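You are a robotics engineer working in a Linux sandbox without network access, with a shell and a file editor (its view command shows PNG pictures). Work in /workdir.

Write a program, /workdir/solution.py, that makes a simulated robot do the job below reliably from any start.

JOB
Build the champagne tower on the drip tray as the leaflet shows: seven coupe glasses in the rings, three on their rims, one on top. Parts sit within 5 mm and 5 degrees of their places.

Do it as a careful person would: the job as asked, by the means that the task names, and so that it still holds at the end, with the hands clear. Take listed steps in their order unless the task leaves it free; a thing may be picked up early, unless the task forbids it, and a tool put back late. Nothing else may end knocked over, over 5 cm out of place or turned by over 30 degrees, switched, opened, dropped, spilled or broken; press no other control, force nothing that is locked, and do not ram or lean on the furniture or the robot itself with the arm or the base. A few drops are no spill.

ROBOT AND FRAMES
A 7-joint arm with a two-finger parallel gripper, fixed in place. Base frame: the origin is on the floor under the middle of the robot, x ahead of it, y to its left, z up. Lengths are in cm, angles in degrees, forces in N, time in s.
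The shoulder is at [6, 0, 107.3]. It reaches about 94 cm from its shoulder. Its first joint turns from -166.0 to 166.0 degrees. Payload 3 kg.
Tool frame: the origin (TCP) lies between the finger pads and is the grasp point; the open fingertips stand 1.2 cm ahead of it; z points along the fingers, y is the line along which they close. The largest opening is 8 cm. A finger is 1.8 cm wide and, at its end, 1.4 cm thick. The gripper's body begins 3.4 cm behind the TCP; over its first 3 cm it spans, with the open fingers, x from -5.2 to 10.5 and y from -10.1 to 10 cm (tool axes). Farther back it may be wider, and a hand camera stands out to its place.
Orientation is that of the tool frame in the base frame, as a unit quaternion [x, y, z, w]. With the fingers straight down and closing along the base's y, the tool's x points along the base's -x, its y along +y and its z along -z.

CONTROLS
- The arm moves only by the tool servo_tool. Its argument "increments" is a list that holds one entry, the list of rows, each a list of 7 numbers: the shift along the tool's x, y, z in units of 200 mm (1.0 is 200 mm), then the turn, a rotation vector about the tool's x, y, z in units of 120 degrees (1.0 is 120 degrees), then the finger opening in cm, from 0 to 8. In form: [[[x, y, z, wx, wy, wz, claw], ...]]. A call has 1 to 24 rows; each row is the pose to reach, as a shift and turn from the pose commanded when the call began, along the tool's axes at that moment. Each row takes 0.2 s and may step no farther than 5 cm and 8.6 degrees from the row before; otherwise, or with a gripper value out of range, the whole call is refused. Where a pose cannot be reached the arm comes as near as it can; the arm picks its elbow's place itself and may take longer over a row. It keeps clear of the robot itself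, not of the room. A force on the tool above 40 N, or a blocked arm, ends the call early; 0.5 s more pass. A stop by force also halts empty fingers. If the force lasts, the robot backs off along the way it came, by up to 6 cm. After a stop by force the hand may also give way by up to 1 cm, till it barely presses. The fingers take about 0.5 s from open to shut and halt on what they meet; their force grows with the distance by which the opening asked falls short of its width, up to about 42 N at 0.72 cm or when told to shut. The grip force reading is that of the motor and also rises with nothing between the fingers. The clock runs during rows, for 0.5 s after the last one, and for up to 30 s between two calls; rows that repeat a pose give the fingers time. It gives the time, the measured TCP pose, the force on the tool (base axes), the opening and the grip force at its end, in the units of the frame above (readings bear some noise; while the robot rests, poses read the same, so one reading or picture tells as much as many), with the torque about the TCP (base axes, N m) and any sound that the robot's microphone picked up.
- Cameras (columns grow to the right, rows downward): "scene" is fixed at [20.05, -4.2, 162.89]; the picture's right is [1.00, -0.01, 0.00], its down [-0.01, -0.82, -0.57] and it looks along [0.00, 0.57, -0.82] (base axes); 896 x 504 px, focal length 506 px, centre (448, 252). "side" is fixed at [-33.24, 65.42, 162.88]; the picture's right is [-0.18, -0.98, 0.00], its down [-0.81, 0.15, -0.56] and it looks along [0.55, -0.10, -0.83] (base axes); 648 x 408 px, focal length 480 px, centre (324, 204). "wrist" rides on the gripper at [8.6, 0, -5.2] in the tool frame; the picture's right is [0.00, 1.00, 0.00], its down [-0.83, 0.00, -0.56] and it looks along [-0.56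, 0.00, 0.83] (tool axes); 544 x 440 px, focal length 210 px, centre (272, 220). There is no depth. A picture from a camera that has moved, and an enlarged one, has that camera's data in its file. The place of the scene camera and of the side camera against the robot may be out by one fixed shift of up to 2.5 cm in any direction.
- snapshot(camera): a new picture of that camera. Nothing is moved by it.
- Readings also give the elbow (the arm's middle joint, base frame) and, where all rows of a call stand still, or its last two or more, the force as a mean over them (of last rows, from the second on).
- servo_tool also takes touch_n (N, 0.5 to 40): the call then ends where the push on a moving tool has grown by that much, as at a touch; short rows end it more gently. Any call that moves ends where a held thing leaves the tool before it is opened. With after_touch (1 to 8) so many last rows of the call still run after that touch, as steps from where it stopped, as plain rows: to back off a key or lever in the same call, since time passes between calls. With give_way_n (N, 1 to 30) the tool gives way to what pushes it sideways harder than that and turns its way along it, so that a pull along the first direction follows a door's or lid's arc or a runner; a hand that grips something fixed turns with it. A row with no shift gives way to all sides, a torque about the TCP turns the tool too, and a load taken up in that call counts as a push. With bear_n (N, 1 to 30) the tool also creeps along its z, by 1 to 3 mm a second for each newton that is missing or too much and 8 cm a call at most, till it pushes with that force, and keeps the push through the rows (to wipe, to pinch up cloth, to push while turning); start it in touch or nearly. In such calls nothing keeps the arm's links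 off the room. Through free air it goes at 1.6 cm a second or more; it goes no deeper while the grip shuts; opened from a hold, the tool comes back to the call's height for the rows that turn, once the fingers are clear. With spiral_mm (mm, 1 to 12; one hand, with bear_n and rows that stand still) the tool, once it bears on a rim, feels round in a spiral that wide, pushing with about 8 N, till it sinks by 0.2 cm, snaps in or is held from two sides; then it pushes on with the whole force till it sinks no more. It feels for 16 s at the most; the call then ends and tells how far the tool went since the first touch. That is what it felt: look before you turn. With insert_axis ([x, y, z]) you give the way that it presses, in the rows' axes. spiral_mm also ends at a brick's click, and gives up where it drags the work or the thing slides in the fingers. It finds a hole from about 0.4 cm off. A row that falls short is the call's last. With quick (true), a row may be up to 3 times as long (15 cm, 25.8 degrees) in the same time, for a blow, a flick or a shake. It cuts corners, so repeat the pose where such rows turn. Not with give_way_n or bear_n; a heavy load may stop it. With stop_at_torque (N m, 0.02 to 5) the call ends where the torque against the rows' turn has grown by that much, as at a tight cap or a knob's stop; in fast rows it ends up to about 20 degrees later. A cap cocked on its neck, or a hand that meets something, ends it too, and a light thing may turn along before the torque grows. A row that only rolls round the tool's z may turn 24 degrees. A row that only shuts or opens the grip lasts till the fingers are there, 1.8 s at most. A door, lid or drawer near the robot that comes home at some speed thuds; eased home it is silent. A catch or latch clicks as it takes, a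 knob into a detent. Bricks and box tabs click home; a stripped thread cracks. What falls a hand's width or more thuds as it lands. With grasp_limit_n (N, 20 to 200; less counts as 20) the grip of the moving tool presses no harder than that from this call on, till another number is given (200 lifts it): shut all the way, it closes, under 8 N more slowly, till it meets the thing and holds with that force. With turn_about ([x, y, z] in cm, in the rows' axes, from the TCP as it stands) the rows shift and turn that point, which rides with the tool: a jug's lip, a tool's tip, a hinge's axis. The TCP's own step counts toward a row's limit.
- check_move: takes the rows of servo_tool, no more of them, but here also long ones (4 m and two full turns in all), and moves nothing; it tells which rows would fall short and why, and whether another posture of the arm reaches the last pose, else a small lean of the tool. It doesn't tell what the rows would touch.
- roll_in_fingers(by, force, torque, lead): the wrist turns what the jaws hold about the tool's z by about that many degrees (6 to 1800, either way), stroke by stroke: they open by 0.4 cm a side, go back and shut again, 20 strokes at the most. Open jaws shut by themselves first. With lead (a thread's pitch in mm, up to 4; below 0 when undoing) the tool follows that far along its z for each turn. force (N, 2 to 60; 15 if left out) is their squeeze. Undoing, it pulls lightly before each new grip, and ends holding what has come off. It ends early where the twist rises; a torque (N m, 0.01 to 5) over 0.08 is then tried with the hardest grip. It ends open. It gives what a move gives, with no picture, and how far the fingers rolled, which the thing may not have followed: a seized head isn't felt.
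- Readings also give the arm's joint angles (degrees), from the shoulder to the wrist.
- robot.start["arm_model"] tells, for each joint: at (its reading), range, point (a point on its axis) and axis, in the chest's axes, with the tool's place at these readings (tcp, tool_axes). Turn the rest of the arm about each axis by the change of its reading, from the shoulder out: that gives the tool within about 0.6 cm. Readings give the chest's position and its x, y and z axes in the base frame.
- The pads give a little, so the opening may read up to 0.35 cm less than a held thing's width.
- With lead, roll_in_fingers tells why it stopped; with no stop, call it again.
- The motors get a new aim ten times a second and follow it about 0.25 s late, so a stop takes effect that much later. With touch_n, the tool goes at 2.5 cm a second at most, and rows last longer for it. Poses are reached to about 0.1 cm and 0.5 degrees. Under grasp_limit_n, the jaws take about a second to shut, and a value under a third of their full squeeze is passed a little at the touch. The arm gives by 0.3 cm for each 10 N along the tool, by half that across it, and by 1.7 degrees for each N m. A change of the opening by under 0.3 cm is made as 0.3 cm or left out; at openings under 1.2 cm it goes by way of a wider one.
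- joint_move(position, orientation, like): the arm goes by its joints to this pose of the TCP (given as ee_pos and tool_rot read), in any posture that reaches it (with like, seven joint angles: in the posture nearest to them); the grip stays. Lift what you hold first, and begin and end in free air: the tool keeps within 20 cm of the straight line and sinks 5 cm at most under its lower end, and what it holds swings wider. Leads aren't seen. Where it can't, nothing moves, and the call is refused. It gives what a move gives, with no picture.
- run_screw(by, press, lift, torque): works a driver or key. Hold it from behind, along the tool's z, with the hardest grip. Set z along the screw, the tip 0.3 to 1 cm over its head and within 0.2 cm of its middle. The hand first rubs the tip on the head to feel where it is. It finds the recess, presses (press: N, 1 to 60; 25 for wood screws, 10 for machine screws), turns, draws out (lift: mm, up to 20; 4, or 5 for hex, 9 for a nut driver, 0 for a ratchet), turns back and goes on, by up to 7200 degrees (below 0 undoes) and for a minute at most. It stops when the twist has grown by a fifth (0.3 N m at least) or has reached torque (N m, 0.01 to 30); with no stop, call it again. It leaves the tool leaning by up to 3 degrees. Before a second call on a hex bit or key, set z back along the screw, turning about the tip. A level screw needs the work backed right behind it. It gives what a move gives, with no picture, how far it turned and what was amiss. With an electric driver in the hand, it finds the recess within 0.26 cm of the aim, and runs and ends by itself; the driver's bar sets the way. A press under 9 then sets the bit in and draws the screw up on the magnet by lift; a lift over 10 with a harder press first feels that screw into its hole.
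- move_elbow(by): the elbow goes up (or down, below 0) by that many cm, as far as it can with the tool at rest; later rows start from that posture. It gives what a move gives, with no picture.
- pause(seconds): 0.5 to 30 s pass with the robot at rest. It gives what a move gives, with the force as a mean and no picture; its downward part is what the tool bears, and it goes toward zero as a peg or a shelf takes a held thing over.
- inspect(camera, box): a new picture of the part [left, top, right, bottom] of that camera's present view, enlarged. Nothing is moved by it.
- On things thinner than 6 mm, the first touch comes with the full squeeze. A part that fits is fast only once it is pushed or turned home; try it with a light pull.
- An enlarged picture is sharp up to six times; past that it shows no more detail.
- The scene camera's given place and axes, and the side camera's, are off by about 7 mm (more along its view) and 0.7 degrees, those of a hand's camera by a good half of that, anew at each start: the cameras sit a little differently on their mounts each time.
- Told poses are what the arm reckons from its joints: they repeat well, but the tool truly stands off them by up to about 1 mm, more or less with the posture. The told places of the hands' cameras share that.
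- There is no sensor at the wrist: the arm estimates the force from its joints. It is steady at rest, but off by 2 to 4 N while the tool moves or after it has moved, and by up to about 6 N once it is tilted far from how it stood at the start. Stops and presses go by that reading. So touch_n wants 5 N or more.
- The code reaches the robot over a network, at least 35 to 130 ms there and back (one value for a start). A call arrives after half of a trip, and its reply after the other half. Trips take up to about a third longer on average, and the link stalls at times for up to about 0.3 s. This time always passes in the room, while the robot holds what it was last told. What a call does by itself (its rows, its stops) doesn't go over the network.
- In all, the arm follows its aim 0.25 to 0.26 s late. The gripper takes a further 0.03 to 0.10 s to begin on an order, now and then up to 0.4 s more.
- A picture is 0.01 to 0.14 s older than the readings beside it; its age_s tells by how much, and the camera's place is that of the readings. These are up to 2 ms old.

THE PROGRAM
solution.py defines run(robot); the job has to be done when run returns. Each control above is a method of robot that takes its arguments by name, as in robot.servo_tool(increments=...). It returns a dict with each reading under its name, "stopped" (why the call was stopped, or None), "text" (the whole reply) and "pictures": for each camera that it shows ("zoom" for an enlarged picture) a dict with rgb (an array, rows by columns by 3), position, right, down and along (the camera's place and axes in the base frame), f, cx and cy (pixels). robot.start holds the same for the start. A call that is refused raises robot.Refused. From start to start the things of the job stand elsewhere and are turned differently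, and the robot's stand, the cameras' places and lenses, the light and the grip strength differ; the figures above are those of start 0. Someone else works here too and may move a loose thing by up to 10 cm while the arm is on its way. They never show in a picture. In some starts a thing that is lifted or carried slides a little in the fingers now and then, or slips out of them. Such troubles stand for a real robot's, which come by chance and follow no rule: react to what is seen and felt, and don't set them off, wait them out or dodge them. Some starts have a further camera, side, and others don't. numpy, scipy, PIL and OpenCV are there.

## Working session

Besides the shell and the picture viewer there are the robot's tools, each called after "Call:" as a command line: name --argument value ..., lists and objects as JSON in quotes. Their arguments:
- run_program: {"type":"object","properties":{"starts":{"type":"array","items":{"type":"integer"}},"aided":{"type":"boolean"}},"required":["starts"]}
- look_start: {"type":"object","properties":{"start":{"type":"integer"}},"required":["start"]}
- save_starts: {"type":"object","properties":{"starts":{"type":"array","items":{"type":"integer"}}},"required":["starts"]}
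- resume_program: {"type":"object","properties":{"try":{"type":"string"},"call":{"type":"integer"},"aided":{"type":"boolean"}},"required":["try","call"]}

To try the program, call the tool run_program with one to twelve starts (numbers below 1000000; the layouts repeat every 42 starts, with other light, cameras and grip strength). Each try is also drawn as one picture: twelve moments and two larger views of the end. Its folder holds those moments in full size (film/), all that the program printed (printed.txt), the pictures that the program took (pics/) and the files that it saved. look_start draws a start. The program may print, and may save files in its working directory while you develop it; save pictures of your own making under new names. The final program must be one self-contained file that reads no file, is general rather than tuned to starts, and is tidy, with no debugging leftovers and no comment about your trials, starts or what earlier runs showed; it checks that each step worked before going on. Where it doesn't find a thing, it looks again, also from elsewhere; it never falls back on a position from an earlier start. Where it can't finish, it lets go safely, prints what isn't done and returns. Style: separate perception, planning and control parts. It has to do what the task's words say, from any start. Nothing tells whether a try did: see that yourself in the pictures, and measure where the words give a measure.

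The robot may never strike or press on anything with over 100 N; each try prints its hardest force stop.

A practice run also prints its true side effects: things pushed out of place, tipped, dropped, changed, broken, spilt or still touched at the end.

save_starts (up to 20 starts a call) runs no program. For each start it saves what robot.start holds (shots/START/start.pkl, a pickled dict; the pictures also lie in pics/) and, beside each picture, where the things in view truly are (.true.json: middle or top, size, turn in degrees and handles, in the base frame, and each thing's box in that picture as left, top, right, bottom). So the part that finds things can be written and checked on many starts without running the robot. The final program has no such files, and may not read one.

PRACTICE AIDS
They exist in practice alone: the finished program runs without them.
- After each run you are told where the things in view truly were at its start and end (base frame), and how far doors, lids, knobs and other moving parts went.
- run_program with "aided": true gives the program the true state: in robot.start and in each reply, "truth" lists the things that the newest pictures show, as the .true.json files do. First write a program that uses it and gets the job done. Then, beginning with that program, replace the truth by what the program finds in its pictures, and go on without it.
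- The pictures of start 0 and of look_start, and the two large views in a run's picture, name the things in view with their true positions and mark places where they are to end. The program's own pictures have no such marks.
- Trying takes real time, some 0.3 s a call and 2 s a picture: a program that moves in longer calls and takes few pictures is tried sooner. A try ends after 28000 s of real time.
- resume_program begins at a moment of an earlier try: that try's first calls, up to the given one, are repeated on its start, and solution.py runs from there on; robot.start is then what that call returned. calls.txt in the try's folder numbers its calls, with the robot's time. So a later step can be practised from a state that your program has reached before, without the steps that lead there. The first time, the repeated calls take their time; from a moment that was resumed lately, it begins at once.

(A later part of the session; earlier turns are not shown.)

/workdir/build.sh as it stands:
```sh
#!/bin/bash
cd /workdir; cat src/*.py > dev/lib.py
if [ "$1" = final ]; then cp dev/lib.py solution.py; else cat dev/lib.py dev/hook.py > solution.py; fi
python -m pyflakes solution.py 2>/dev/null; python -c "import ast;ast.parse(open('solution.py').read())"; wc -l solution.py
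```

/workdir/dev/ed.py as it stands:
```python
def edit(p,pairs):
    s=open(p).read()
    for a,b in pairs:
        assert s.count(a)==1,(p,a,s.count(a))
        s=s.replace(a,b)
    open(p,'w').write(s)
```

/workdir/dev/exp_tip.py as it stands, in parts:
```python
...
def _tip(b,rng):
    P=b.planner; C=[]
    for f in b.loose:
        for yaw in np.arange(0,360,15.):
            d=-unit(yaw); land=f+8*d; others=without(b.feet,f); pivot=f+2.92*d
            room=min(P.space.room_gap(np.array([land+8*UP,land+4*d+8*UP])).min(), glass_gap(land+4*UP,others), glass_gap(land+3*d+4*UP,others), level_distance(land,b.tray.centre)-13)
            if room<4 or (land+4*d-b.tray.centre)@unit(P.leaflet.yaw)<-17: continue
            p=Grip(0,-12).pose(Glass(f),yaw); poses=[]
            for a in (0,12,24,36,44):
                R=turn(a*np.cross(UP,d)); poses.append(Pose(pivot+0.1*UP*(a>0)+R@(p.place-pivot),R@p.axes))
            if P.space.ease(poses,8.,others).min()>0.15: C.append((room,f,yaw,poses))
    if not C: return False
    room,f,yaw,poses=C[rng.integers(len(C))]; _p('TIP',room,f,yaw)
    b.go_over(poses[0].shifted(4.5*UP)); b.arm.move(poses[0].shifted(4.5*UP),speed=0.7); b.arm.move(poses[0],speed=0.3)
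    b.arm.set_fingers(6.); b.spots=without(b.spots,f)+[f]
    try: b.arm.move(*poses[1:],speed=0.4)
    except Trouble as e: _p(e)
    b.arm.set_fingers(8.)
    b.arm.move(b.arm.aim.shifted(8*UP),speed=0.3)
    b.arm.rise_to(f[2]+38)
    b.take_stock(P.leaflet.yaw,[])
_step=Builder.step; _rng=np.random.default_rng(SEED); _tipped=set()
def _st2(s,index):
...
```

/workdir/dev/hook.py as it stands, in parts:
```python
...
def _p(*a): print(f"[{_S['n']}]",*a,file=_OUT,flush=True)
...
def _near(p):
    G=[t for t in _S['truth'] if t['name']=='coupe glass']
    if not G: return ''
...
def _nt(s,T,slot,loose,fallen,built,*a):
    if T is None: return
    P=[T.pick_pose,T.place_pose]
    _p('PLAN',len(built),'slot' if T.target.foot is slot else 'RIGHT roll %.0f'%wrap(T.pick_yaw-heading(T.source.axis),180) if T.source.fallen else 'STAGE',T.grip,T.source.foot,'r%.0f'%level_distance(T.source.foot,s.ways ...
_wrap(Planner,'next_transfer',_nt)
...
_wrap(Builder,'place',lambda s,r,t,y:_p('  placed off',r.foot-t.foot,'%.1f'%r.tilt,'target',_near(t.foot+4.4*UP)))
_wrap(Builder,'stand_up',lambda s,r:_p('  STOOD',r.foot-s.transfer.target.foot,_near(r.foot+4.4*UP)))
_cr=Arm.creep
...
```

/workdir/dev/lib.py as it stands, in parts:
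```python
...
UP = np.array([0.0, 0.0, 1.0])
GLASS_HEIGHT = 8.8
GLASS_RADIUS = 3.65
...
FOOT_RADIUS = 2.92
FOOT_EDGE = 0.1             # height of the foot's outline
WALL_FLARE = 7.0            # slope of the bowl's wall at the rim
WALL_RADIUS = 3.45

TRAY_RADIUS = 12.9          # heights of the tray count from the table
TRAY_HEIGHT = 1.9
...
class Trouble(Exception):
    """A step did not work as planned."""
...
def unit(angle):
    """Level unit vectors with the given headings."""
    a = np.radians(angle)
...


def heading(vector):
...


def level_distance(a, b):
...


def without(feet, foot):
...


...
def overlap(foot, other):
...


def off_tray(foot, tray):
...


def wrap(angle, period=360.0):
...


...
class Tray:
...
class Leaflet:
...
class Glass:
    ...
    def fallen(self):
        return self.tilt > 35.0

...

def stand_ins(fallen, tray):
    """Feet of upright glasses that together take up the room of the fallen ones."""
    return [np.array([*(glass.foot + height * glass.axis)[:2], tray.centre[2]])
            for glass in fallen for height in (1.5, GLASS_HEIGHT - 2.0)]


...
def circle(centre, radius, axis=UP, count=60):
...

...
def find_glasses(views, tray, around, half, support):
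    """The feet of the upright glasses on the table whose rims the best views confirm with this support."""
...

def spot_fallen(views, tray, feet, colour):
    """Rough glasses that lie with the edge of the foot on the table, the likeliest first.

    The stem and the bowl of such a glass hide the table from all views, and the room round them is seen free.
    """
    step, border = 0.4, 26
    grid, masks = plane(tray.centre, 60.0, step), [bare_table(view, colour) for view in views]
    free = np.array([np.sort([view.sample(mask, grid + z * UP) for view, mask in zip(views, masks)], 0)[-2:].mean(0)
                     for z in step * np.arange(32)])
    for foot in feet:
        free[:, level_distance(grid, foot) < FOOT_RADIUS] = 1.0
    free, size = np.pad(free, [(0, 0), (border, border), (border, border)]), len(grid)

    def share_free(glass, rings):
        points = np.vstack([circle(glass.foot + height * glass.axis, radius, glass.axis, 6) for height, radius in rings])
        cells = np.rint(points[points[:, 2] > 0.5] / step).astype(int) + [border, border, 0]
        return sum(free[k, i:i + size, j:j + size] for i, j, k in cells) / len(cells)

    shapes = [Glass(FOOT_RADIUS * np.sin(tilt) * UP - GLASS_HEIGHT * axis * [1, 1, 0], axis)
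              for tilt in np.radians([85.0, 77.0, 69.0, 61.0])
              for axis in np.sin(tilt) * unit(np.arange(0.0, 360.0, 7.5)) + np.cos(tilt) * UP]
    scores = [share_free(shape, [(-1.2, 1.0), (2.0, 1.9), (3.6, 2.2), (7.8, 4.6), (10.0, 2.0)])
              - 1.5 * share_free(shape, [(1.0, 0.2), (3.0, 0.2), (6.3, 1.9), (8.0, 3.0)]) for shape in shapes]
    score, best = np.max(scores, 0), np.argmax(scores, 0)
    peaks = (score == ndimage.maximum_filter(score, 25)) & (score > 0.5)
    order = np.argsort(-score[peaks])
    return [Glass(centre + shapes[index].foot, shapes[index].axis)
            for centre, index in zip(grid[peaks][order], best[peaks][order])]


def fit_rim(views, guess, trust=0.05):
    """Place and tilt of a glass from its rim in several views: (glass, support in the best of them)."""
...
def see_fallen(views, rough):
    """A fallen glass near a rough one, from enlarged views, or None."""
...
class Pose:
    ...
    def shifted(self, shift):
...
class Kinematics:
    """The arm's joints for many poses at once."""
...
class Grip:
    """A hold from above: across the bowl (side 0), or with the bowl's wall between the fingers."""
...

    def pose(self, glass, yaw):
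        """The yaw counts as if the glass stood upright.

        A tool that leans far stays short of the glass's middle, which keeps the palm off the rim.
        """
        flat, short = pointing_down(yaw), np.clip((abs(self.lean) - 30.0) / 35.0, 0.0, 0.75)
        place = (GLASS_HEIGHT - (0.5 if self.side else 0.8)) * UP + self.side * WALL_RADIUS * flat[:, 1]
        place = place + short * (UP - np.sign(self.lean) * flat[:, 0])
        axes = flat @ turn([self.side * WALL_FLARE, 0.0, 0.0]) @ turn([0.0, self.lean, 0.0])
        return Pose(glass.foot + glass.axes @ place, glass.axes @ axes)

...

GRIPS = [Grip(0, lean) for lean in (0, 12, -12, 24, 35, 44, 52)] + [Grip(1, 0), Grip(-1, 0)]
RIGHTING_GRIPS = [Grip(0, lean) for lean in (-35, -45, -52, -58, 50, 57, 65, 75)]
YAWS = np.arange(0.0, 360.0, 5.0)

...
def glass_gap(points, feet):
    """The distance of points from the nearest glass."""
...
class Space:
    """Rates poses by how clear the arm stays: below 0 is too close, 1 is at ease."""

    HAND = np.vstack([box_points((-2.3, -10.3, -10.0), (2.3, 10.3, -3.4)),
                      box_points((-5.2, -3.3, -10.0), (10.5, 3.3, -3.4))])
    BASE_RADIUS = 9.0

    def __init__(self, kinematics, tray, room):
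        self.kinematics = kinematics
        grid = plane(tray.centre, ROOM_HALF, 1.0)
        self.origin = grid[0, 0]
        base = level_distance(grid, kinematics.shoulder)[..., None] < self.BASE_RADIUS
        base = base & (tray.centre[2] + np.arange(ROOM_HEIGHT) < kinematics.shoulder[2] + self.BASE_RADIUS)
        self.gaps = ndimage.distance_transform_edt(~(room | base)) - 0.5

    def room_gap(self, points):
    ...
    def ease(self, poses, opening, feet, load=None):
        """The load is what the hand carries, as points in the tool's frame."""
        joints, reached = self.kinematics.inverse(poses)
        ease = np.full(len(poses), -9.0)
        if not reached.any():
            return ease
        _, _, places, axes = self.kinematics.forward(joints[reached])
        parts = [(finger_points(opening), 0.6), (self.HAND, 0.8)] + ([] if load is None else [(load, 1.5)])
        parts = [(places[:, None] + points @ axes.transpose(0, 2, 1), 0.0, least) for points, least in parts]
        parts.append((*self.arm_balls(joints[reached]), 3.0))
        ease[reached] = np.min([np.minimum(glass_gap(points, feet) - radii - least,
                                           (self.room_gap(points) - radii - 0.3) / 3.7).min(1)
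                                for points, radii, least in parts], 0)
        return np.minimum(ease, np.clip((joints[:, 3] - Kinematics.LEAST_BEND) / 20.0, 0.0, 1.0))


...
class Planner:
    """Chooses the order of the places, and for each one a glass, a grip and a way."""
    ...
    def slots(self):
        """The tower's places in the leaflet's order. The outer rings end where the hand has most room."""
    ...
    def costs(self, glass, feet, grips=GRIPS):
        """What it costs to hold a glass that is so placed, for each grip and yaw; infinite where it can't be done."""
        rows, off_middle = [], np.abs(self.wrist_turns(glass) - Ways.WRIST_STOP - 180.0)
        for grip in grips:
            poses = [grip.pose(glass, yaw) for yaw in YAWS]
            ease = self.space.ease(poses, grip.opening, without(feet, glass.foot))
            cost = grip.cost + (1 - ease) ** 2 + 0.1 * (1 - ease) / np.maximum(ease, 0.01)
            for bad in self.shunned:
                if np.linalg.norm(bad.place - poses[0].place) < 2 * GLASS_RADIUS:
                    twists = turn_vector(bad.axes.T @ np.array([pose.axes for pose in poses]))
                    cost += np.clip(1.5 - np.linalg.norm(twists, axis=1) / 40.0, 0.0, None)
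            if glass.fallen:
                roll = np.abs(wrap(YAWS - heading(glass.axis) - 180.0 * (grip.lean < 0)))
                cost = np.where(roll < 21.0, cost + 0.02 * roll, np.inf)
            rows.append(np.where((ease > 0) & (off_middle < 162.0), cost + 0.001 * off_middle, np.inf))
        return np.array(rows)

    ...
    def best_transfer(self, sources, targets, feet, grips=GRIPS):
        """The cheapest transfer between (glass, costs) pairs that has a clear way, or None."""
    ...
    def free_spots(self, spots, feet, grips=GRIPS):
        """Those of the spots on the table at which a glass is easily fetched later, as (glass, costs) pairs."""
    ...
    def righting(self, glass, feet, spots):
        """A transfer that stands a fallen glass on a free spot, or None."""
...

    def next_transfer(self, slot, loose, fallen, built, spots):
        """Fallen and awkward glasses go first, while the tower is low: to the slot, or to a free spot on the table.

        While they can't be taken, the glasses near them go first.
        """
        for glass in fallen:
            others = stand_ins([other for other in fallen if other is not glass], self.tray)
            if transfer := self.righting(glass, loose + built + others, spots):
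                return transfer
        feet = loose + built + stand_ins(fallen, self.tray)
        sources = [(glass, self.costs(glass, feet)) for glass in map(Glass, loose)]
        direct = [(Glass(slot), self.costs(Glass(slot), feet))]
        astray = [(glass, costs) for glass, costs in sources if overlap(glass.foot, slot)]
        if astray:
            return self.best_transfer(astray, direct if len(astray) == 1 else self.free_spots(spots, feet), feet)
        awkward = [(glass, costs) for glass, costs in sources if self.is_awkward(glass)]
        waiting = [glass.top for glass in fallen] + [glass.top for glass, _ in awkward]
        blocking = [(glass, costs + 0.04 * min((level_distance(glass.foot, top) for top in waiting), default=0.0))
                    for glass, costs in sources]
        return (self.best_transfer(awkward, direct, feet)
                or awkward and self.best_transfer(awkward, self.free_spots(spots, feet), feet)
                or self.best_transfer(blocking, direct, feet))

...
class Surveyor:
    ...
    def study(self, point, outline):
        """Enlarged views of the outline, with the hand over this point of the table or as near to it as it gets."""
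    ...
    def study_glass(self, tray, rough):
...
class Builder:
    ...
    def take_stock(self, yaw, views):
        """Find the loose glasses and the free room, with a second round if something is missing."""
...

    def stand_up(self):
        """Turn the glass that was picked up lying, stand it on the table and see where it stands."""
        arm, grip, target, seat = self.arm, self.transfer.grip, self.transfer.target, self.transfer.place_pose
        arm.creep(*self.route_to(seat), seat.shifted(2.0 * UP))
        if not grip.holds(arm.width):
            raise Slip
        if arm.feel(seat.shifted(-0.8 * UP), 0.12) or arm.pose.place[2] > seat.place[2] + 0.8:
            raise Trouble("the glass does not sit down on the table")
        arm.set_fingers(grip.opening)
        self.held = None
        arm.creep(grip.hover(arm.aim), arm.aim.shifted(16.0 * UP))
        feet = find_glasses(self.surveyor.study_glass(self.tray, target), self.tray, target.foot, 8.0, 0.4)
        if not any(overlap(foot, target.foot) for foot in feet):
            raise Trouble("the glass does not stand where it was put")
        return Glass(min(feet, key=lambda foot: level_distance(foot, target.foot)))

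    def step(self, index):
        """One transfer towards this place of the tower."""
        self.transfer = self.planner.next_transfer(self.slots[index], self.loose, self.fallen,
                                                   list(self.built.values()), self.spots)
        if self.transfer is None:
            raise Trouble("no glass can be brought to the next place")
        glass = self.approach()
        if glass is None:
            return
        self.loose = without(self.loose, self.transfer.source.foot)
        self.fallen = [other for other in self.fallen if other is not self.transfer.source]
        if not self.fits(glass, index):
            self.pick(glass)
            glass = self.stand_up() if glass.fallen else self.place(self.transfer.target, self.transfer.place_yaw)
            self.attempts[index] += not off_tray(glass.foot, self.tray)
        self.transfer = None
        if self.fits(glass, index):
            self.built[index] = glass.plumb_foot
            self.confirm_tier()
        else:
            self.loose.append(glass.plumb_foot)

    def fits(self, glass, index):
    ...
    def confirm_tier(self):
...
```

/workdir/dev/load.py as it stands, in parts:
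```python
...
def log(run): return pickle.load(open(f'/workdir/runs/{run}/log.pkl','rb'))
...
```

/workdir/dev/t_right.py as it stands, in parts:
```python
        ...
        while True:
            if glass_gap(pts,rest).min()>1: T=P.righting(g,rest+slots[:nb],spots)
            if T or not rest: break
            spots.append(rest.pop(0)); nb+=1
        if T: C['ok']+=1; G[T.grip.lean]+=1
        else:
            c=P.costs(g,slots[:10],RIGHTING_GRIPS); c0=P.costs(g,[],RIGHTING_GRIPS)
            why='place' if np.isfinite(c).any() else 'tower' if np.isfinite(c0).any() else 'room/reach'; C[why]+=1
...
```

View /workdir/runs/019_start60/film.png

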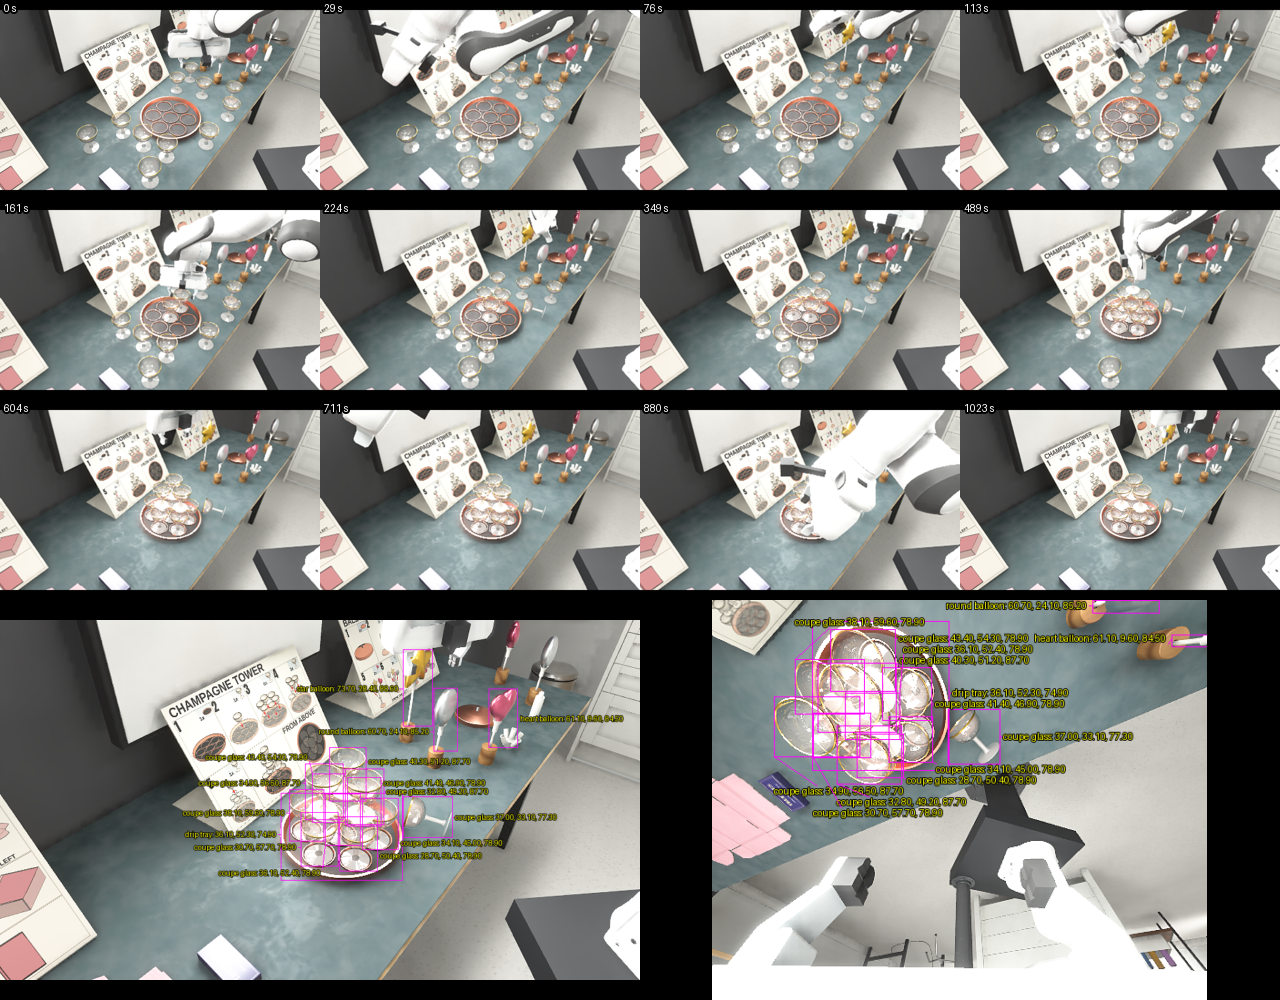

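```bash
cd /workdir; cat > dev/t_plan.py <<'E'
import sys; sys.path.insert(0,'/workdir/dev')
from load import *
import lib; from lib import *
def planner(run):
    L=log(run); S=L['survey']; tray=Tray(*S['tray']); kin=Kinematics(L['start'])
    room=np.unpackbits(S['heights'])[:141*141*70].reshape(141,141,70).astype(bool)
    return Planner(Space(kin,tray,room),tray,Leaflet(*S['leaflet']),[]),list(S['loose'])
if __name__=='__main__':
  for run in sys.argv[1:]:
    P,loose=planner(run); slots=P.slots(); built=[]; spots=[]; out=[]
    while len(built)<11 and len(out)<16:
        T=P.next_transfer(slots[len(built)],loose,[],built,spots)
        if T is None: out.append('FAIL'); break
        e=P.space.ease([T.pick_pose,T.place_pose],T.grip.opening,without(loose+built,T.source.foot)).min()
        loose=without(loose,T.source.foot); spots=without(spots,T.source.foot)+[T.source.foot]
        direct=T.target.foot is slots[len(built)]; (built if direct else loose).append(T.target.foot)
        out.append(('' if direct else 'S')+('p' if T.grip.side else '%d'%T.grip.lean)+('(%.2f)'%e if e<0.4 else ''))
    print(run[4:],' '.join(out),flush=True)
E
R="$(cd runs; ls -d 014_* 017_*)"; (python dev/t_plan.py $R > /tmp/plan_before.txt 2>&1 &) ; sleep 8
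python - <<'E'
import sys; sys.path.insert(0,'dev')
from ed import edit
edit('src/0_head.py',[
('''WALL_RADIUS = 3.45
''','''WALL_RADIUS = 3.45
LYING_TILT = 85.0           # of a glass that rests on its rim and its foot
'''),
('''def stand_ins(fallen, tray):''','''def lying(spot, yaw, tilt=LYING_TILT):
    """A glass with the edge of its foot on the table, its middle over the spot and its mouth at this heading."""
    sine, cosine = np.sin(np.radians(tilt)), np.cos(np.radians(tilt))
    return Glass(spot + sine * (FOOT_RADIUS * UP - GLASS_HEIGHT / 2 * unit(yaw)), sine * unit(yaw) + cosine * UP)


def stand_ins(fallen, tray):'''),
])
edit('src/1_perception.py',[
('''    shapes = [Glass(FOOT_RADIUS * np.sin(tilt) * UP - GLASS_HEIGHT * axis * [1, 1, 0], axis)
              for tilt in np.radians([85.0, 77.0, 69.0, 61.0])
              for axis in np.sin(tilt) * unit(np.arange(0.0, 360.0, 7.5)) + np.cos(tilt) * UP]
''','''    shapes = [lying(-GLASS_HEIGHT / 2 * unit(yaw), yaw, tilt)
              for tilt in LYING_TILT - 8.0 * np.arange(4) for yaw in np.arange(0.0, 360.0, 7.5)]
'''),
])
edit('src/3b_plan.py',[
('''    def pose(self, glass, yaw):
        """The yaw counts''','''    def roll(self, glass, yaws):
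        """How far these yaws take the tool off the top of a glass that lies."""
        return np.abs(wrap(yaws - heading(glass.axis) - 180.0 * (self.lean < 0)))

    def pose(self, glass, yaw):
        """The yaw counts'''),
('''GRIPS = [Grip(0, lean) for lean in (0, 12''','''class FootGrip(Grip):
    """A hold on a glass that lies, with the upper edge of its foot between the fingers."""

    def roll(self, glass, yaws):
        return super().roll(glass, yaws - 90.0 * self.side)

    def pose(self, glass, yaw):
        inward = unit(yaw - 90.0 * self.side)
        place, axes = FOOT_EDGE * UP - (FOOT_RADIUS - 0.6) * inward, np.column_stack([unit(yaw), self.side * UP, inward])
        return Pose(glass.foot + glass.axes @ place, glass.axes @ axes)

    def hover(self, pose):
        return pose.shifted(-4.5 * pose.axes[:, 2])


GRIPS = [Grip(0, lean) for lean in (0, 12'''),
('''YAWS = np''','''LAYING_GRIPS = [Grip(0, lean) for lean in (-LYING_TILT, -70, 70, LYING_TILT, 100)] + [FootGrip(1, 0), FootGrip(-1, 0)]
YAWS = np'''),
('''        return np.minimum(ease, np.clip((joints[:, 3] - Kinematics.LEAST_BEND) / 20.0, 0.0, 1.0))
''','''        leaning = np.array([pose.axes[2, 2] > -np.cos(np.radians(20.0)) for pose in poses])
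        bend = np.minimum(joints[:, 3] - Kinematics.LEAST_BEND, np.where(leaning, joints[:, 5] - self.LEAST_FLEX, np.inf))
        return np.minimum(ease, np.clip(bend / 20.0, 0.0, 1.0))
'''),
('''    BASE_RADIUS = 9.0
''','''    BASE_RADIUS = 9.0
    LEAST_FLEX = 15.0       # of the wrist under a leaning tool; a straight wrist lets the elbow swing out
'''),
('''                roll = np.abs(wrap(YAWS - heading(glass.axis) - 180.0 * (grip.lean < 0)))
''','''                roll = grip.roll(glass, YAWS)
'''),
('''    def next_transfer(self''','''    def laying(self, glass, feet, spots):
        """A transfer that lays a fallen glass along the table on a spot where it can be stood up, or None."""
        costs = self.costs(glass, feet, LAYING_GRIPS)
        if np.isinf(costs).all():
            return None
        targets = []
        for upright, standing_costs in self.free_spots(spots, feet, RIGHTING_GRIPS):
            for yaw in self.leaflet.yaw + np.array([45.0, 90.0, 135.0, 225.0, 270.0, 315.0]):
                target = lying(upright.foot, yaw)
                ends = np.array(stand_ins([target], self.tray))
                if off_tray(target.top, self.tray) and glass_gap(ends, feet).min() > GLASS_RADIUS + 1.0:
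                    later = (self.costs(target, feet, RIGHTING_GRIPS).min(1) + standing_costs.min(1)).min()
                    targets.append((target, self.costs(target, feet, LAYING_GRIPS) + later))
        return self.best_transfer([(glass, costs)], targets, feet, LAYING_GRIPS)

    def next_transfer(self'''),
('''            others = stand_ins([other for other in fallen if other is not glass], self.tray)
            if transfer := self.righting(glass, loose + built + others, spots):
''','''            others = loose + built + stand_ins([other for other in fallen if other is not glass], self.tray)
            if transfer := self.righting(glass, others, spots) or self.laying(glass, others, spots):
'''),
])
edit('src/5_job.py',[
('''    def stand_up(self):
        """Turn the glass that was picked up lying, stand it on the table and see where it stands."""''','''    def set_down(self):
        """Put a glass that was picked up lying on the table, upright or not, and see from above where it is."""'''),
('''        feet = find_glasses(self.surveyor.study_glass(self.tray, target), self.tray, target.foot, 8.0, 0.4)
        if not any(overlap(foot, target.foot) for foot in feet):
            raise Trouble("the glass does not stand where it was put")
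        return Glass(min(feet, key=lambda foot: level_distance(foot, target.foot)))
''','''        views = self.surveyor.study_glass(self.tray, target)
        glass = see_fallen(views, target) if target.fallen else see_standing(views, self.tray, target.foot)
        if glass is None:
            raise Trouble("the glass is not where it was put")
        return glass
'''),
('''self.stand_up() if''','''self.set_down() if'''),
('''            self.confirm_tier()
        else:''','''            self.confirm_tier()
        elif glass.fallen:
            self.fallen.append(glass)
        else:'''),
])
edit('src/1_perception.py',[
('''def spot_fallen(''','''def see_standing(views, tray, spot):
    """The glass that stands on the table at about this spot, or None."""
    return next((Glass(foot) for foot in find_glasses(views, tray, spot, 8.0, 0.4)
                 if level_distance(foot, spot) < GLASS_RADIUS), None)


def spot_fallen('''),
])
edit('dev/hook.py',[("'stand_up',lambda s,r:_p('  STOOD',r.foot-s.transfer.target.foot,_near(r.foot+4.4*UP))","'set_down',lambda s,r:_p('  STOOD',r.foot-s.transfer.target.foot,'tilt %.0f'%r.tilt,_near(r.foot+4.4*r.axis))"),
("'RIGHT roll %.0f'%wrap(T.pick_yaw-heading(T.source.axis),180) if","'RIGHT %s roll %.0f'%('lay' if T.target.fallen else 'up',T.grip.roll(T.source,T.pick_yaw)) if")])
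edit('dev/t_right.py',[("T=P.righting(g,rest+slots[:nb],spots)","T=P.righting(g,rest+slots[:nb],spots) or P.laying(g,rest+slots[:nb],spots)"),
("if T: C['ok']+=1; G[T.grip.lean]+=1","if T: C['lay' if T.target.fallen else 'ok']+=1; G[(T.grip.lean,T.grip.side)]+=1"),
("c=P.costs(g,slots[:10],RIGHTING_GRIPS); c0=P.costs(g,[],RIGHTING_GRIPS)","c=P.costs(g,slots[:10],LAYING_GRIPS); c0=P.costs(g,[],LAYING_GRIPS)")])
E
./build.sh; R="$(cd runs; ls -d 014_* 017_*)"; python dev/t_plan.py $R > /tmp/plan_after.txt 2>&1; sleep 5; cat /tmp/plan_before.txt; diff /tmp/plan_before.txt /tmp/plan_after.txt | grep '>'
```

```text
1662 solution.py
start15 0 12(0.36) 35 0 0 0 p 0 0 0 0
start24 12 24 0 0 0 0 p 0 0 0 0
start27 44(0.28) 0 0 0 0 0 p 0 0 0 0
start3 12 0 35 0 0 0 p 0 0 0 -12
start32 35 0(0.28) 35 0 0 0 p 0 0 0 0
start37 35 0(0.39) 24 0 0 0 p 0 0 0 12
start6 35 -12 24 0 0 0 p 0 0 0 0
start9 12 24 0 12 0 0 p 0 0 0 0
start43 35 0 0 0 0 0 p 0 0 0 0
start44 12 12 0 0 0 0 p 0 0 0 0
start47 -12 0 0 0 0 0 p 0 0 0 0
start49 24 p 0 0 0 0 p 0 0 0 0
start50 p(0.27) 0 0 0 0 0 p 0 0 0 -12
start52 12 0 0 0 0 0 p 0 0 0 0
start53 -12 12 0 0 0 0 p 0 0 0 0
start54 12 24 0 0 0 0 p 0 0 0 0
start55 -12 0 0 0 0 0 p 0 0 0 0
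start56 -12 p 0 0 0 0 p 0 0 0 12
start58 12 p(0.36) 0 0 0 0 p 0 0 0 12
start59 -12 0 0 0 0 0 p 0 0 0 0
> start24 12 p 0 0 0 0 p 0 0 0 0
> start9 12 0 12 24 0 0 p 0 0 0 0
```

```bash
cd /workdir; sed -i 's/-np.cos(np.radians(20.0)) for pose/-np.cos(np.radians(30.0)) for pose/' src/3b_plan.py; ./build.sh; (python dev/t_right.py x 017_start43 017_start44 017_start47 017_start49 017_start50 017_start52 > /tmp/r1.txt 2>&1 &); time python dev/t_right.py x 017_start53 017_start54 017_start55 017_start56 017_start58 017_start59 > /tmp/r2.txt 2>&1; sleep 20; cut -c1-130 /tmp/r1.txt /tmp/r2.txt | grep -v Counter; grep -h Counter /tmp/r1.txt /tmp/r2.txt
```

```text
1662 solution.py
place start47 r 89 rel 23 along 26 back 20 tray 40 gap 2 leans [65] empty room 
Counter({'ok': 23, 'lay': 22, 'place': 1}) Counter({(-35, 0): 11, (0, 1): 11, (0, -1): 9, (-58, 0): 4, (-45, 0): 4, (75, 0): 3, (-70, 0): 1, (-85.0, 0): 1, (57, 0): 1})
Counter({'lay': 27, 'ok': 15}) Counter({(0, -1): 17, (0, 1): 8, (-35, 0): 5, (57, 0): 3, (-58, 0): 2, (-45, 0): 2, (75, 0): 2, (-52, 0): 1, (100, 0): 1, (-85.0, 0): 1})
real	3m59.343s
user	3m57.094s
sys	0m0.312s
```

```bash
cd /workdir; python - <<'E'
import sys; sys.path.insert(0,'dev')
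from ed import edit
edit('dev/exp_tip.py',[
("if room<4 or","if room<3 or"),
("    b.take_stock(P.leaflet.yaw,[])\n","""    if FULL: return b.take_stock(P.leaflet.yaw,[])
    b.loose=without(b.loose,f); d=-unit(yaw)
    V=b.surveyor.study(f+9*d,circle(f+9*d+3*UP,17.)); G=[t for t in _S['truth'] if t['name']=='coupe glass' and t['tilt']>40 and all(np.linalg.norm(np.array(t['centre'])-g.foot-4.4*g.axis)>2 for g in b.fallen)]
    fits=[fit_rim(V,lying(np.array([*G[0]['centre'][:2],f[2]]),h)) for h in yaw+180+np.arange(-40,41,6.)] if G else []
    if not fits: return b.take_stock(P.leaflet.yaw,[])
    g=max(fits,key=lambda x:x[1])[0]; g=see_fallen(b.surveyor.study_glass(b.tray,g),g)
    if g is None: return b.take_stock(P.leaflet.yaw,[])
    b.fallen.append(g)
"""),
])
E
./build.sh && (echo "SEED=1; FULL=False; TIPS=(2,3,5,6,7,8)"; cat dev/exp_tip.py) >> solution.py
```

```text
1662 solution.py
```

Call:
run_program --starts '[60,61]' --aided true

```text
start 60: the program ran to its end; ended at 348 s after 213 calls; force stops 0; side effects: coupe on the floor; picture: runs/023_start60/film.png
truly, at the start (base frame, cm): drip tray middle [36.1, 52.3, 74.9], turned -45.0 degrees; coupe glass middle [21.8, 64.7, 78.4], turned -43.0 degrees; coupe glass middle [50.3, 34.7, 78.4], turned -26.0 degrees; coupe glass middle [16.3, 56.5, 78.4], turned -45.0 degrees; coupe glass middle [34.6, 27.1, 78.4], turned -33.0 degrees; coupe glass middle [29.1, 72.6, 78.4], turned -37.0 degrees; coupe glass middle [55.7, 46.5, 78.4], turned -44.0 degrees; coupe glass middle [7.3, 63.1, 78.4], turned -46.0 degrees; coupe glass middle [46.0, 21.7, 78.4], turned -95.0 degrees; coupe glass middle [23.2, 84.5, 78.4], turned 43.0 degrees; coupe glass middle [64.3, 37.9, 78.4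], turned 160.0 degrees; coupe glass middle [20.7, 40.5, 78.4], turned 11.0 degrees; round balloon middle [60.7, 24.1, 85.2], turned -43.0 degrees; tower leaflet middle [59.6, 69.3, 87.3], turned -41.0 degrees; star balloon middle [73.7, 28.4, 88.6], turned -50.0 degrees
truly, at the end (base frame, cm): drip tray middle [36.1, 52.3, 74.9], turned -45.0 degrees; coupe glass middle [21.8, 64.7, 78.4], turned -43.0 degrees; coupe glass middle [41.4, 46.9, 78.9], turned -11.0 degrees; coupe glass middle [16.3, 56.5, 78.4], turned -45.0 degrees; coupe glass middle [35.4, 0.9, 3.3], turned 49.0 degrees; coupe glass middle [29.1, 72.6, 78.4], turned -37.0 degrees; coupe glass middle [55.7, 46.5, 78.4], turned -44.0 degrees; coupe glass middle [7.3, 63.1, 78.4], turned -46.0 degrees; coupe glass middle [46.0, 21.7, 78.4], turned -95.0 degrees; coupe glass middle [36.0, 52.3, 78.9], turned 24.0 degrees; coupe glass middle [68.4, 31.6, 78.4], turned 163.0 degrees; coupe glass middle [20.7, 40.5, 78.4], turned 11.0 degrees; round balloon middle [60.7, 24.1, 85.2], turned -43.0 degrees; heart balloon middle [61.1, 9.6, 84.5], turned -57.0 degrees; star balloon middle [73.7, 28.4, 88.6], turned -50.0 degrees
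truly, parts that move: pink favor box inner wall turns from 90 (shut) to 0 (open) degrees: -0 at the start, -0 to -0 on the way, -0 at the end; pink favor box wall top turns from 90 (shut) to 0 (open) degrees: -0 at the start, -0 to -0 on the way, -0 at the end; pink favor box right front ear turns from 90 (shut) to 0 (open) degrees: -0 at the start, -0 to -0 on the way, -0 at the end; pink favor box front wall turns from 90 (shut) to 0 (open) degrees: -0 at the start, -0 to -0 on the way, -0 at the end; pink favor box left front ear turns from 90 (shut) to 0 (open) degrees: -0 at the start, -0 to -0 on the way, -0 at the end
Looking round again: the arm stopped on its way (out of reach).
Not done: the arm stopped on its way (out of reach); 2 of 11 glasses stand in the tower.

start 61: the program ran to its end; ended at 1206 s after 797 calls; force stops 1, the hardest at 40 N; side effects: tree round1 was pushed out of place; tree star was pushed out of place; picture: runs/023_start61/film.png
truly, at the start (base frame, cm): drip tray middle [52.5, 11.5, 74.9], turned -90.0 degrees; coupe glass middle [46.4, 33.9, 78.4], turned -62.0 degrees; coupe glass middle [49.2, -7.9, 78.4], turned -82.0 degrees; coupe glass middle [35.7, 38.8, 78.4], turned 9.0 degrees; coupe glass middle [34.3, -8.3, 78.4], turned 108.0 degrees; coupe glass middle [62.0, 28.9, 78.4], turned -90.0 degrees; coupe glass middle [63.0, -7.0, 78.4], turned -86.0 degrees; coupe glass middle [69.3, 39.5, 78.4], turned -171.0 degrees; coupe glass middle [39.9, -21.3, 78.4], turned -118.0 degrees; coupe glass middle [59.3, 46.6, 78.4], turned 103.0 degrees; coupe glass middle [60.2, -18.6, 78.4], turned 85.0 degrees; coupe glass middle [32.2, 22.5, 78.4], turned -83.0 degrees; truffle pack middle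 [48.0, 48.0, 74.9], turned -4.0 degrees; pink favor box left front ear middle [38.0, 64.9, 74.1], turned to -0.0 degrees (shut 90.0, open 0.0); pink favor box inner wall middle [49.5, 58.3, 74.1], turned to -0.0 degrees (shut 90.0, open 0.0); pink favor box wall top middle [49.5, 61.4, 74.1], turned to -0.0 degrees (shut 90.0, open 0.0)
truly, at the end (base frame, cm): drip tray middle [52.5, 11.5, 74.9], turned -90.0 degrees; coupe glass middle [52.4, 3.8, 78.9], turned -96.0 degrees; coupe glass middle [52.6, 19.1, 78.9], turned -48.0 degrees; coupe glass middle [45.8, 7.7, 78.9], turned -60.0 degrees; coupe glass middle [52.5, 11.5, 78.9], turned 137.0 degrees; coupe glass middle [48.0, 11.5, 87.7], turned -128.0 degrees; coupe glass middle [59.0, 7.7, 78.9], turned -71.0 degrees; coupe glass middle [54.6, 7.6, 87.7], turned 141.0 degrees; coupe glass middle [54.6, 15.3, 87.7], turned -69.0 degrees; coupe glass middle [59.1, 15.3, 78.9], turned 78.0 degrees; coupe glass middle [45.8, 15.3, 78.9], turned 125.0 degrees; coupe glass middle [52.5, 11.4, 96.5], turned -107.0 degrees
truly, parts that move: pink favor box left front ear turns from 90 (shut) to 0 (open) degrees: -0 at the start, -0 to -0 on the way, -0 at the end; pink favor box inner wall turns from 90 (shut) to 0 (open) degrees: -0 at the start, -0 to -0 on the way, -0 at the end; pink favor box wall top turns from 90 (shut) to 0 (open) degrees: -0 at the start, -0 to -0 on the way, -0 at the end; pink favor box right front ear turns from 90 (shut) to 0 (open) degrees: -0 at the start, -0 to -0 on the way, -0 at the end; pink favor box front wall turns from 90 (shut) to 0 (open) degrees: -0 at the start, -0 to -0 on the way, -0 at the end
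Looking round again: the arm stopped on its way (out of reach).
Looking round again: the arm stopped on its way (stopped in row 9: the force on the tool passed its limit at 40 N (the readings are from after the stop); the commanded pose is now the measured one).
Looking round again: the arm stopped on its way (out of reach).
The tower stands.
```

```bash
cd /workdir; python dev/sum.py 023 | sed 's/ sup \[.*//; s/rough .* -> / /' | cut -c1-170; grep -h -A3 "RIGHT lay" runs/023_*/dev.txt | grep grip | cut -c1-100
```

```text
023_start60 Not done: the arm stopped on its way (out of reach); 2 of 11 glasses stand in the tower. | off 0.09 true 0.07 touch -0.05..0.05 [213] real 245 s
     [72]   see MOVED
     [143] FALLEN  tilt 85.1 err [-0.05 -0.01 -0.04] tilt 85
     [143] PLAN 2 RIGHT lay roll 2 FootGrip(side=1, lean=0) [34.95 29.09 76.88] r41 -> [34.77 22.7  76.97] psi [108. 146.] ease [0.78 0.81]
     [178] FALLEN  tilt 85.1 err [-0.08  0.02  0.01] tilt 85
     [178]   STOOD [ 0.04 -0.16 -0.04] tilt 85 err [-0.08  0.02  0.01] tilt 85
     [178] PLAN 2 RIGHT up roll 1 Grip(side=0, lean=-52) [34.81 22.54 76.93] r37 -> [34.46 27.07 74.06] psi [227. 202.] ease [0.49 0.45]
     [205] text: out of reach, approached as far as the arm can: row 4 (row 4: joint 4, 6 at its end (1 is at the shoulder); short by 1.8 cm and 0.0 degrees)
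     [206] TROUBLE in set_down the arm stopped on its way (out of reach)
     [207] text: out of reach, approached as far as the arm can: row 4 (row 4: joint 4, 6 at its end (1 is at the shoulder); short by 0.7 cm and 0.0 degrees)
     [208] text: heard: thud, thud
     [212] text: out of reach, approached as far as the arm can: row 5 (row 5: joint 5, 6 at its end (1 is at the shoulder); short by 1.1 cm and 4.0 degrees)
     [213] TROUBLE in check_tower the arm stopped on its way (out of reach)
     [213] TROUBLE in take_stock the arm stopped on its way (out of reach)
023_start61 The tower stands. | off 0.13 true 0.23 touch -0.10..0.04 [797] real 867 s
     [142] FALLEN  tilt 85.2 err [-0.12  0.05 -0.11] tilt 85
     [142] PLAN 2 RIGHT up roll 1 Grip(side=0, lean=-58) [39.69 27.01 76.82] r43 -> [46.3  33.96 73.98] psi [147. 205.] ease [0.29 0.23]
     [187]   STOOD [0.24 2.04 0.  ] tilt 0 err [-0.15 -0.   -0.02] tilt 0
     [236] FALLEN  tilt 70.4 err [-0.16  0.   -0.02] tilt 71
     [236] PLAN 3 RIGHT up roll 10 Grip(side=0, lean=-35) [45.63 38.11 76.7 ] r55 -> [46.55 36.   73.98] psi [228. 244.] ease [0.39 0.96]
     [271]   STOOD [0.07 0.11 0.  ] tilt 0 err [-0.19  0.01 -0.02] tilt 0
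     [408] stop: stopped in row 9: the force on the tool passed its limit at 40 N (the readings are from after the stop); the commanded pose is now the measured one [39.9
     [538] FALLEN  tilt 84.9 err [-0.13  0.   -0.14] tilt 85
     [538] PLAN 7 RIGHT up roll 0 Grip(side=0, lean=-35) [66.6  39.25 76.77] r72 -> [49.06 -7.82 73.98] psi [307. 305.] ease [0.29 1.  ]
     [577]   STOOD [0.09 0.03 0.  ] tilt 0 err [-0.15  0.02 -0.02] tilt 0
     [625] FALLEN  tilt 85.2 err [-0.05 -0.01 -0.11] tilt 85
     [625] PLAN 8 RIGHT up roll 0 Grip(side=0, lean=-35) [59.73 28.94 76.81] r61 -> [ 60.18 -18.57  73.98] psi [300. 299.] ease [0.28 1.  ]
     [644] TROUBLE in set_down the arm stopped on its way (out of reach)
```

```bash
cd /workdir; sed -n '/^\[271\]/,/^\[430\]/p' runs/023_start61/dev.txt | grep -v -E "held d|touch|sup 0:" | head -30 | cut -c1-260; python - <<'E'
import sys; sys.path.insert(0,'dev')
from load import *
np.set_printoptions(precision=1,suppress=True,linewidth=200)
L=log('023_start61')['log']
for n,name,k,r in L:
    if 396<=n<=414 and name!='snapshot': print(n,name,r.get('ee_pos'),r.get('joint angles'),r.get('wrist_force'),'%.0f'%r.get('clock',0))
E
```

```text
[271]   STOOD [0.07 0.11 0.  ] tilt 0 err [-0.19  0.01 -0.02] tilt 0
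[271] PLAN 3 slot Grip(side=0, lean=0) [59.21 46.65 73.98] r71 -> [58.99 15.32 74.48] psi [224. 224.] ease [1. 1.]
[276]   see [-0.02  0.03  0.  ] tilt 0.0 err [-0.11  0.08 -0.02] tilt 0
[279]   grip 7.04 19.5 [24.9, 48.5, 20.2, 86.8, -20.2, 48.6, -32.5]
[290]   placed off [0.05 0.01 0.  ] 0.0 target err [-0.11  0.02 -0.02] tilt 0
[290] PLAN 4 slot Grip(side=0, lean=0) [49.03 -7.9  73.98] r44 -> [52.41 19.13 74.48] psi [270. 273.] ease [1. 1.]
[295]   see [0.03 0.08 0.  ] tilt 0.0 err [-0.14  0.08 -0.02] tilt 0
[298]   grip 7.02 20.1 [-9.3, 12.4, -1.0, 149.0, 0.7, 18.5, -91.1]
[309]   placed off [ 0.09 -0.09  0.  ] 0.0 target err [-0.19  0.13 -0.02] tilt 0
[309] TIP 7.5 [46.61 36.11 73.98] 285.0
[324] TOWER [0, 1, 2, 3, 4] astray [] tray [np.True_, np.True_, np.True_]
[324]    off [0.05 0.05 0.05 0.05 0.13]
[336] joint_move [56.3, -23.5, -0.2, 148.5, -16.1, 21.2, -156.8]
[358] joint_move [-0.8, -57.2, -1.4, 140.3, -10.9, 63.1, -162.9]
[365] joint_move [-34.7, -28.5, -0.7, 123.2, -9.3, 51.4, -164.2]
[369] REFUSED joint_move it found no way there; nothing moved
[370] move_elbow [-13.1, -61.0, -16.3, 138.4, -35.1, 72.9, -143.0]
[374] REFUSED joint_move it found no way there; nothing moved
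[375] move_elbow [-14.3, -57.2, -19.3, 166.9, -39.5, 39.6, -141.6]
[382] joint_move [-2.1, -23.5, -1.9, 148.5, -18.2, 21.0, -155.1]
[383] tray [52.4  11.53 73.98] 29.9 mount [ 0.1   0.19  0.39 -0.29  0.19 -0.08] leaflet [70.8  10.53 73.98] 0.0 6 loose 5 built
[383] PLAN 5 slot Grip(side=0, lean=0) [ 60.11 -18.59  73.98] r57 -> [45.82 15.34 74.48] psi [164. 164.] ease [1. 1.]
[389]   see [0.07 0.02 0.  ] tilt 0.0 err [-0.02  0.03 -0.02] tilt 0
[392]   grip 7.22 19.7 [-25.1, 27.5, 5.9, 122.0, -5.3, 30.9, 19.7]
[404]   placed off [ 0.01 -0.01  0.  ] 0.0 target err [ 0.02  0.04 -0.02] tilt 0
[404] TIP 7.499999999999999 [ 39.87 -21.32  73.98] 270.0
[407] joint_move [-35.4, -21.9, -1.0, 139.3, 10.0, 70.1, -130.2]
[408] stop: stopped in row 9: the force on the tool passed its limit at 40 N (the readings are from after the stop); the commanded pose is now the measured one [39.92, -21.37, 90.31] [-0.2, -1.3, 0.3] 8.0
[412] joint_move [13.7, -14.0, 0.1, 126.8, 0.2, 67.2, 69.5]
[420] TOWER [0, 1, 2, 3, 4, 5] astray [] tray [np.True_, np.True_, np.True_]
396 servo_tool [45.74, 15.32, 93.37] [-3.3, -8.3, 25.0, 150.5, 5.7, 37.1, 12.2] [2.5, -0.3, -0.7] 600
397 servo_tool [45.69, 15.36, 84.44] [-3.7, 7.3, 23.4, 151.5, -8.0, 21.9, 22.1] [-0.1, 0.5, 0.6] 602
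399 servo_tool [45.7, 15.35, 84.46] [-3.7, 7.2, 23.4, 151.6, -7.9, 21.9, 22.1] [-0.1, 0.5, 0.6] 603
400 servo_tool [45.73, 15.27, 83.06] [-7.6, 10.3, 26.0, 151.1, -13.6, 20.0, 26.1] [0.7, 0.0, 0.4] 605
401 servo_tool [45.78, 15.3, 82.46] [-6.9, 11.5, 25.0, 150.8, -15.2, 19.2, 27.3] [0.1, -0.4, 1.6] 609
402 servo_tool [45.77, 15.3, 82.46] [-6.9, 11.5, 25.0, 150.8, -15.2, 19.2, 27.3] [0.0, -0.5, 1.2] 610
403 servo_tool [45.74, 15.3, 86.95] [-9.2, 2.7, 29.8, 151.7, -3.3, 26.0, 18.7] [-0.8, 0.8, -2.2] 612
405 servo_tool [45.76, 15.31, 107.98] [-5.4, -23.7, 24.6, 139.8, 10.8, 62.3, 7.5] [-1.0, 0.0, -1.6] 614
406 servo_tool [39.85, -21.38, 107.9] [-7.5, -24.5, -26.5, 139.3, -0.4, 69.4, -121.1] [0.5, 0.3, -0.2] 618
407 joint_move [39.87, -21.33, 107.92] [-35.4, -21.9, -1.0, 139.3, 10.0, 70.1, -130.2] [-0.1, 0.6, 1.3] 619
408 servo_tool [39.92, -21.37, 90.31] [-32.2, -4.1, -2.7, 150.7, 14.8, 41.3, -136.5] [-0.2, -1.3, 0.3] 621
409 servo_tool [39.89, -21.39, 95.8] [-32.5, -11.6, -3.1, 148.8, 12.0, 50.4, -133.6] [0.9, -0.8, -1.8] 623
410 servo_tool [39.87, -21.35, 111.99] [-33.6, -23.4, -2.8, 134.6, 8.9, 76.2, -128.6] [0.1, -1.3, -1.3] 625
411 servo_tool [52.33, 11.58, 112.0] [-49.0, -26.2, 55.4, 125.5, 22.4, 71.9, 51.6] [0.3, -2.0, 0.6] 630
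412 joint_move [52.36, 11.48, 111.99] [13.7, -14.0, 0.1, 126.8, 0.2, 67.2, 69.5] [0.8, 1.3, 0.7] 633
414 inspect None None None 0
```

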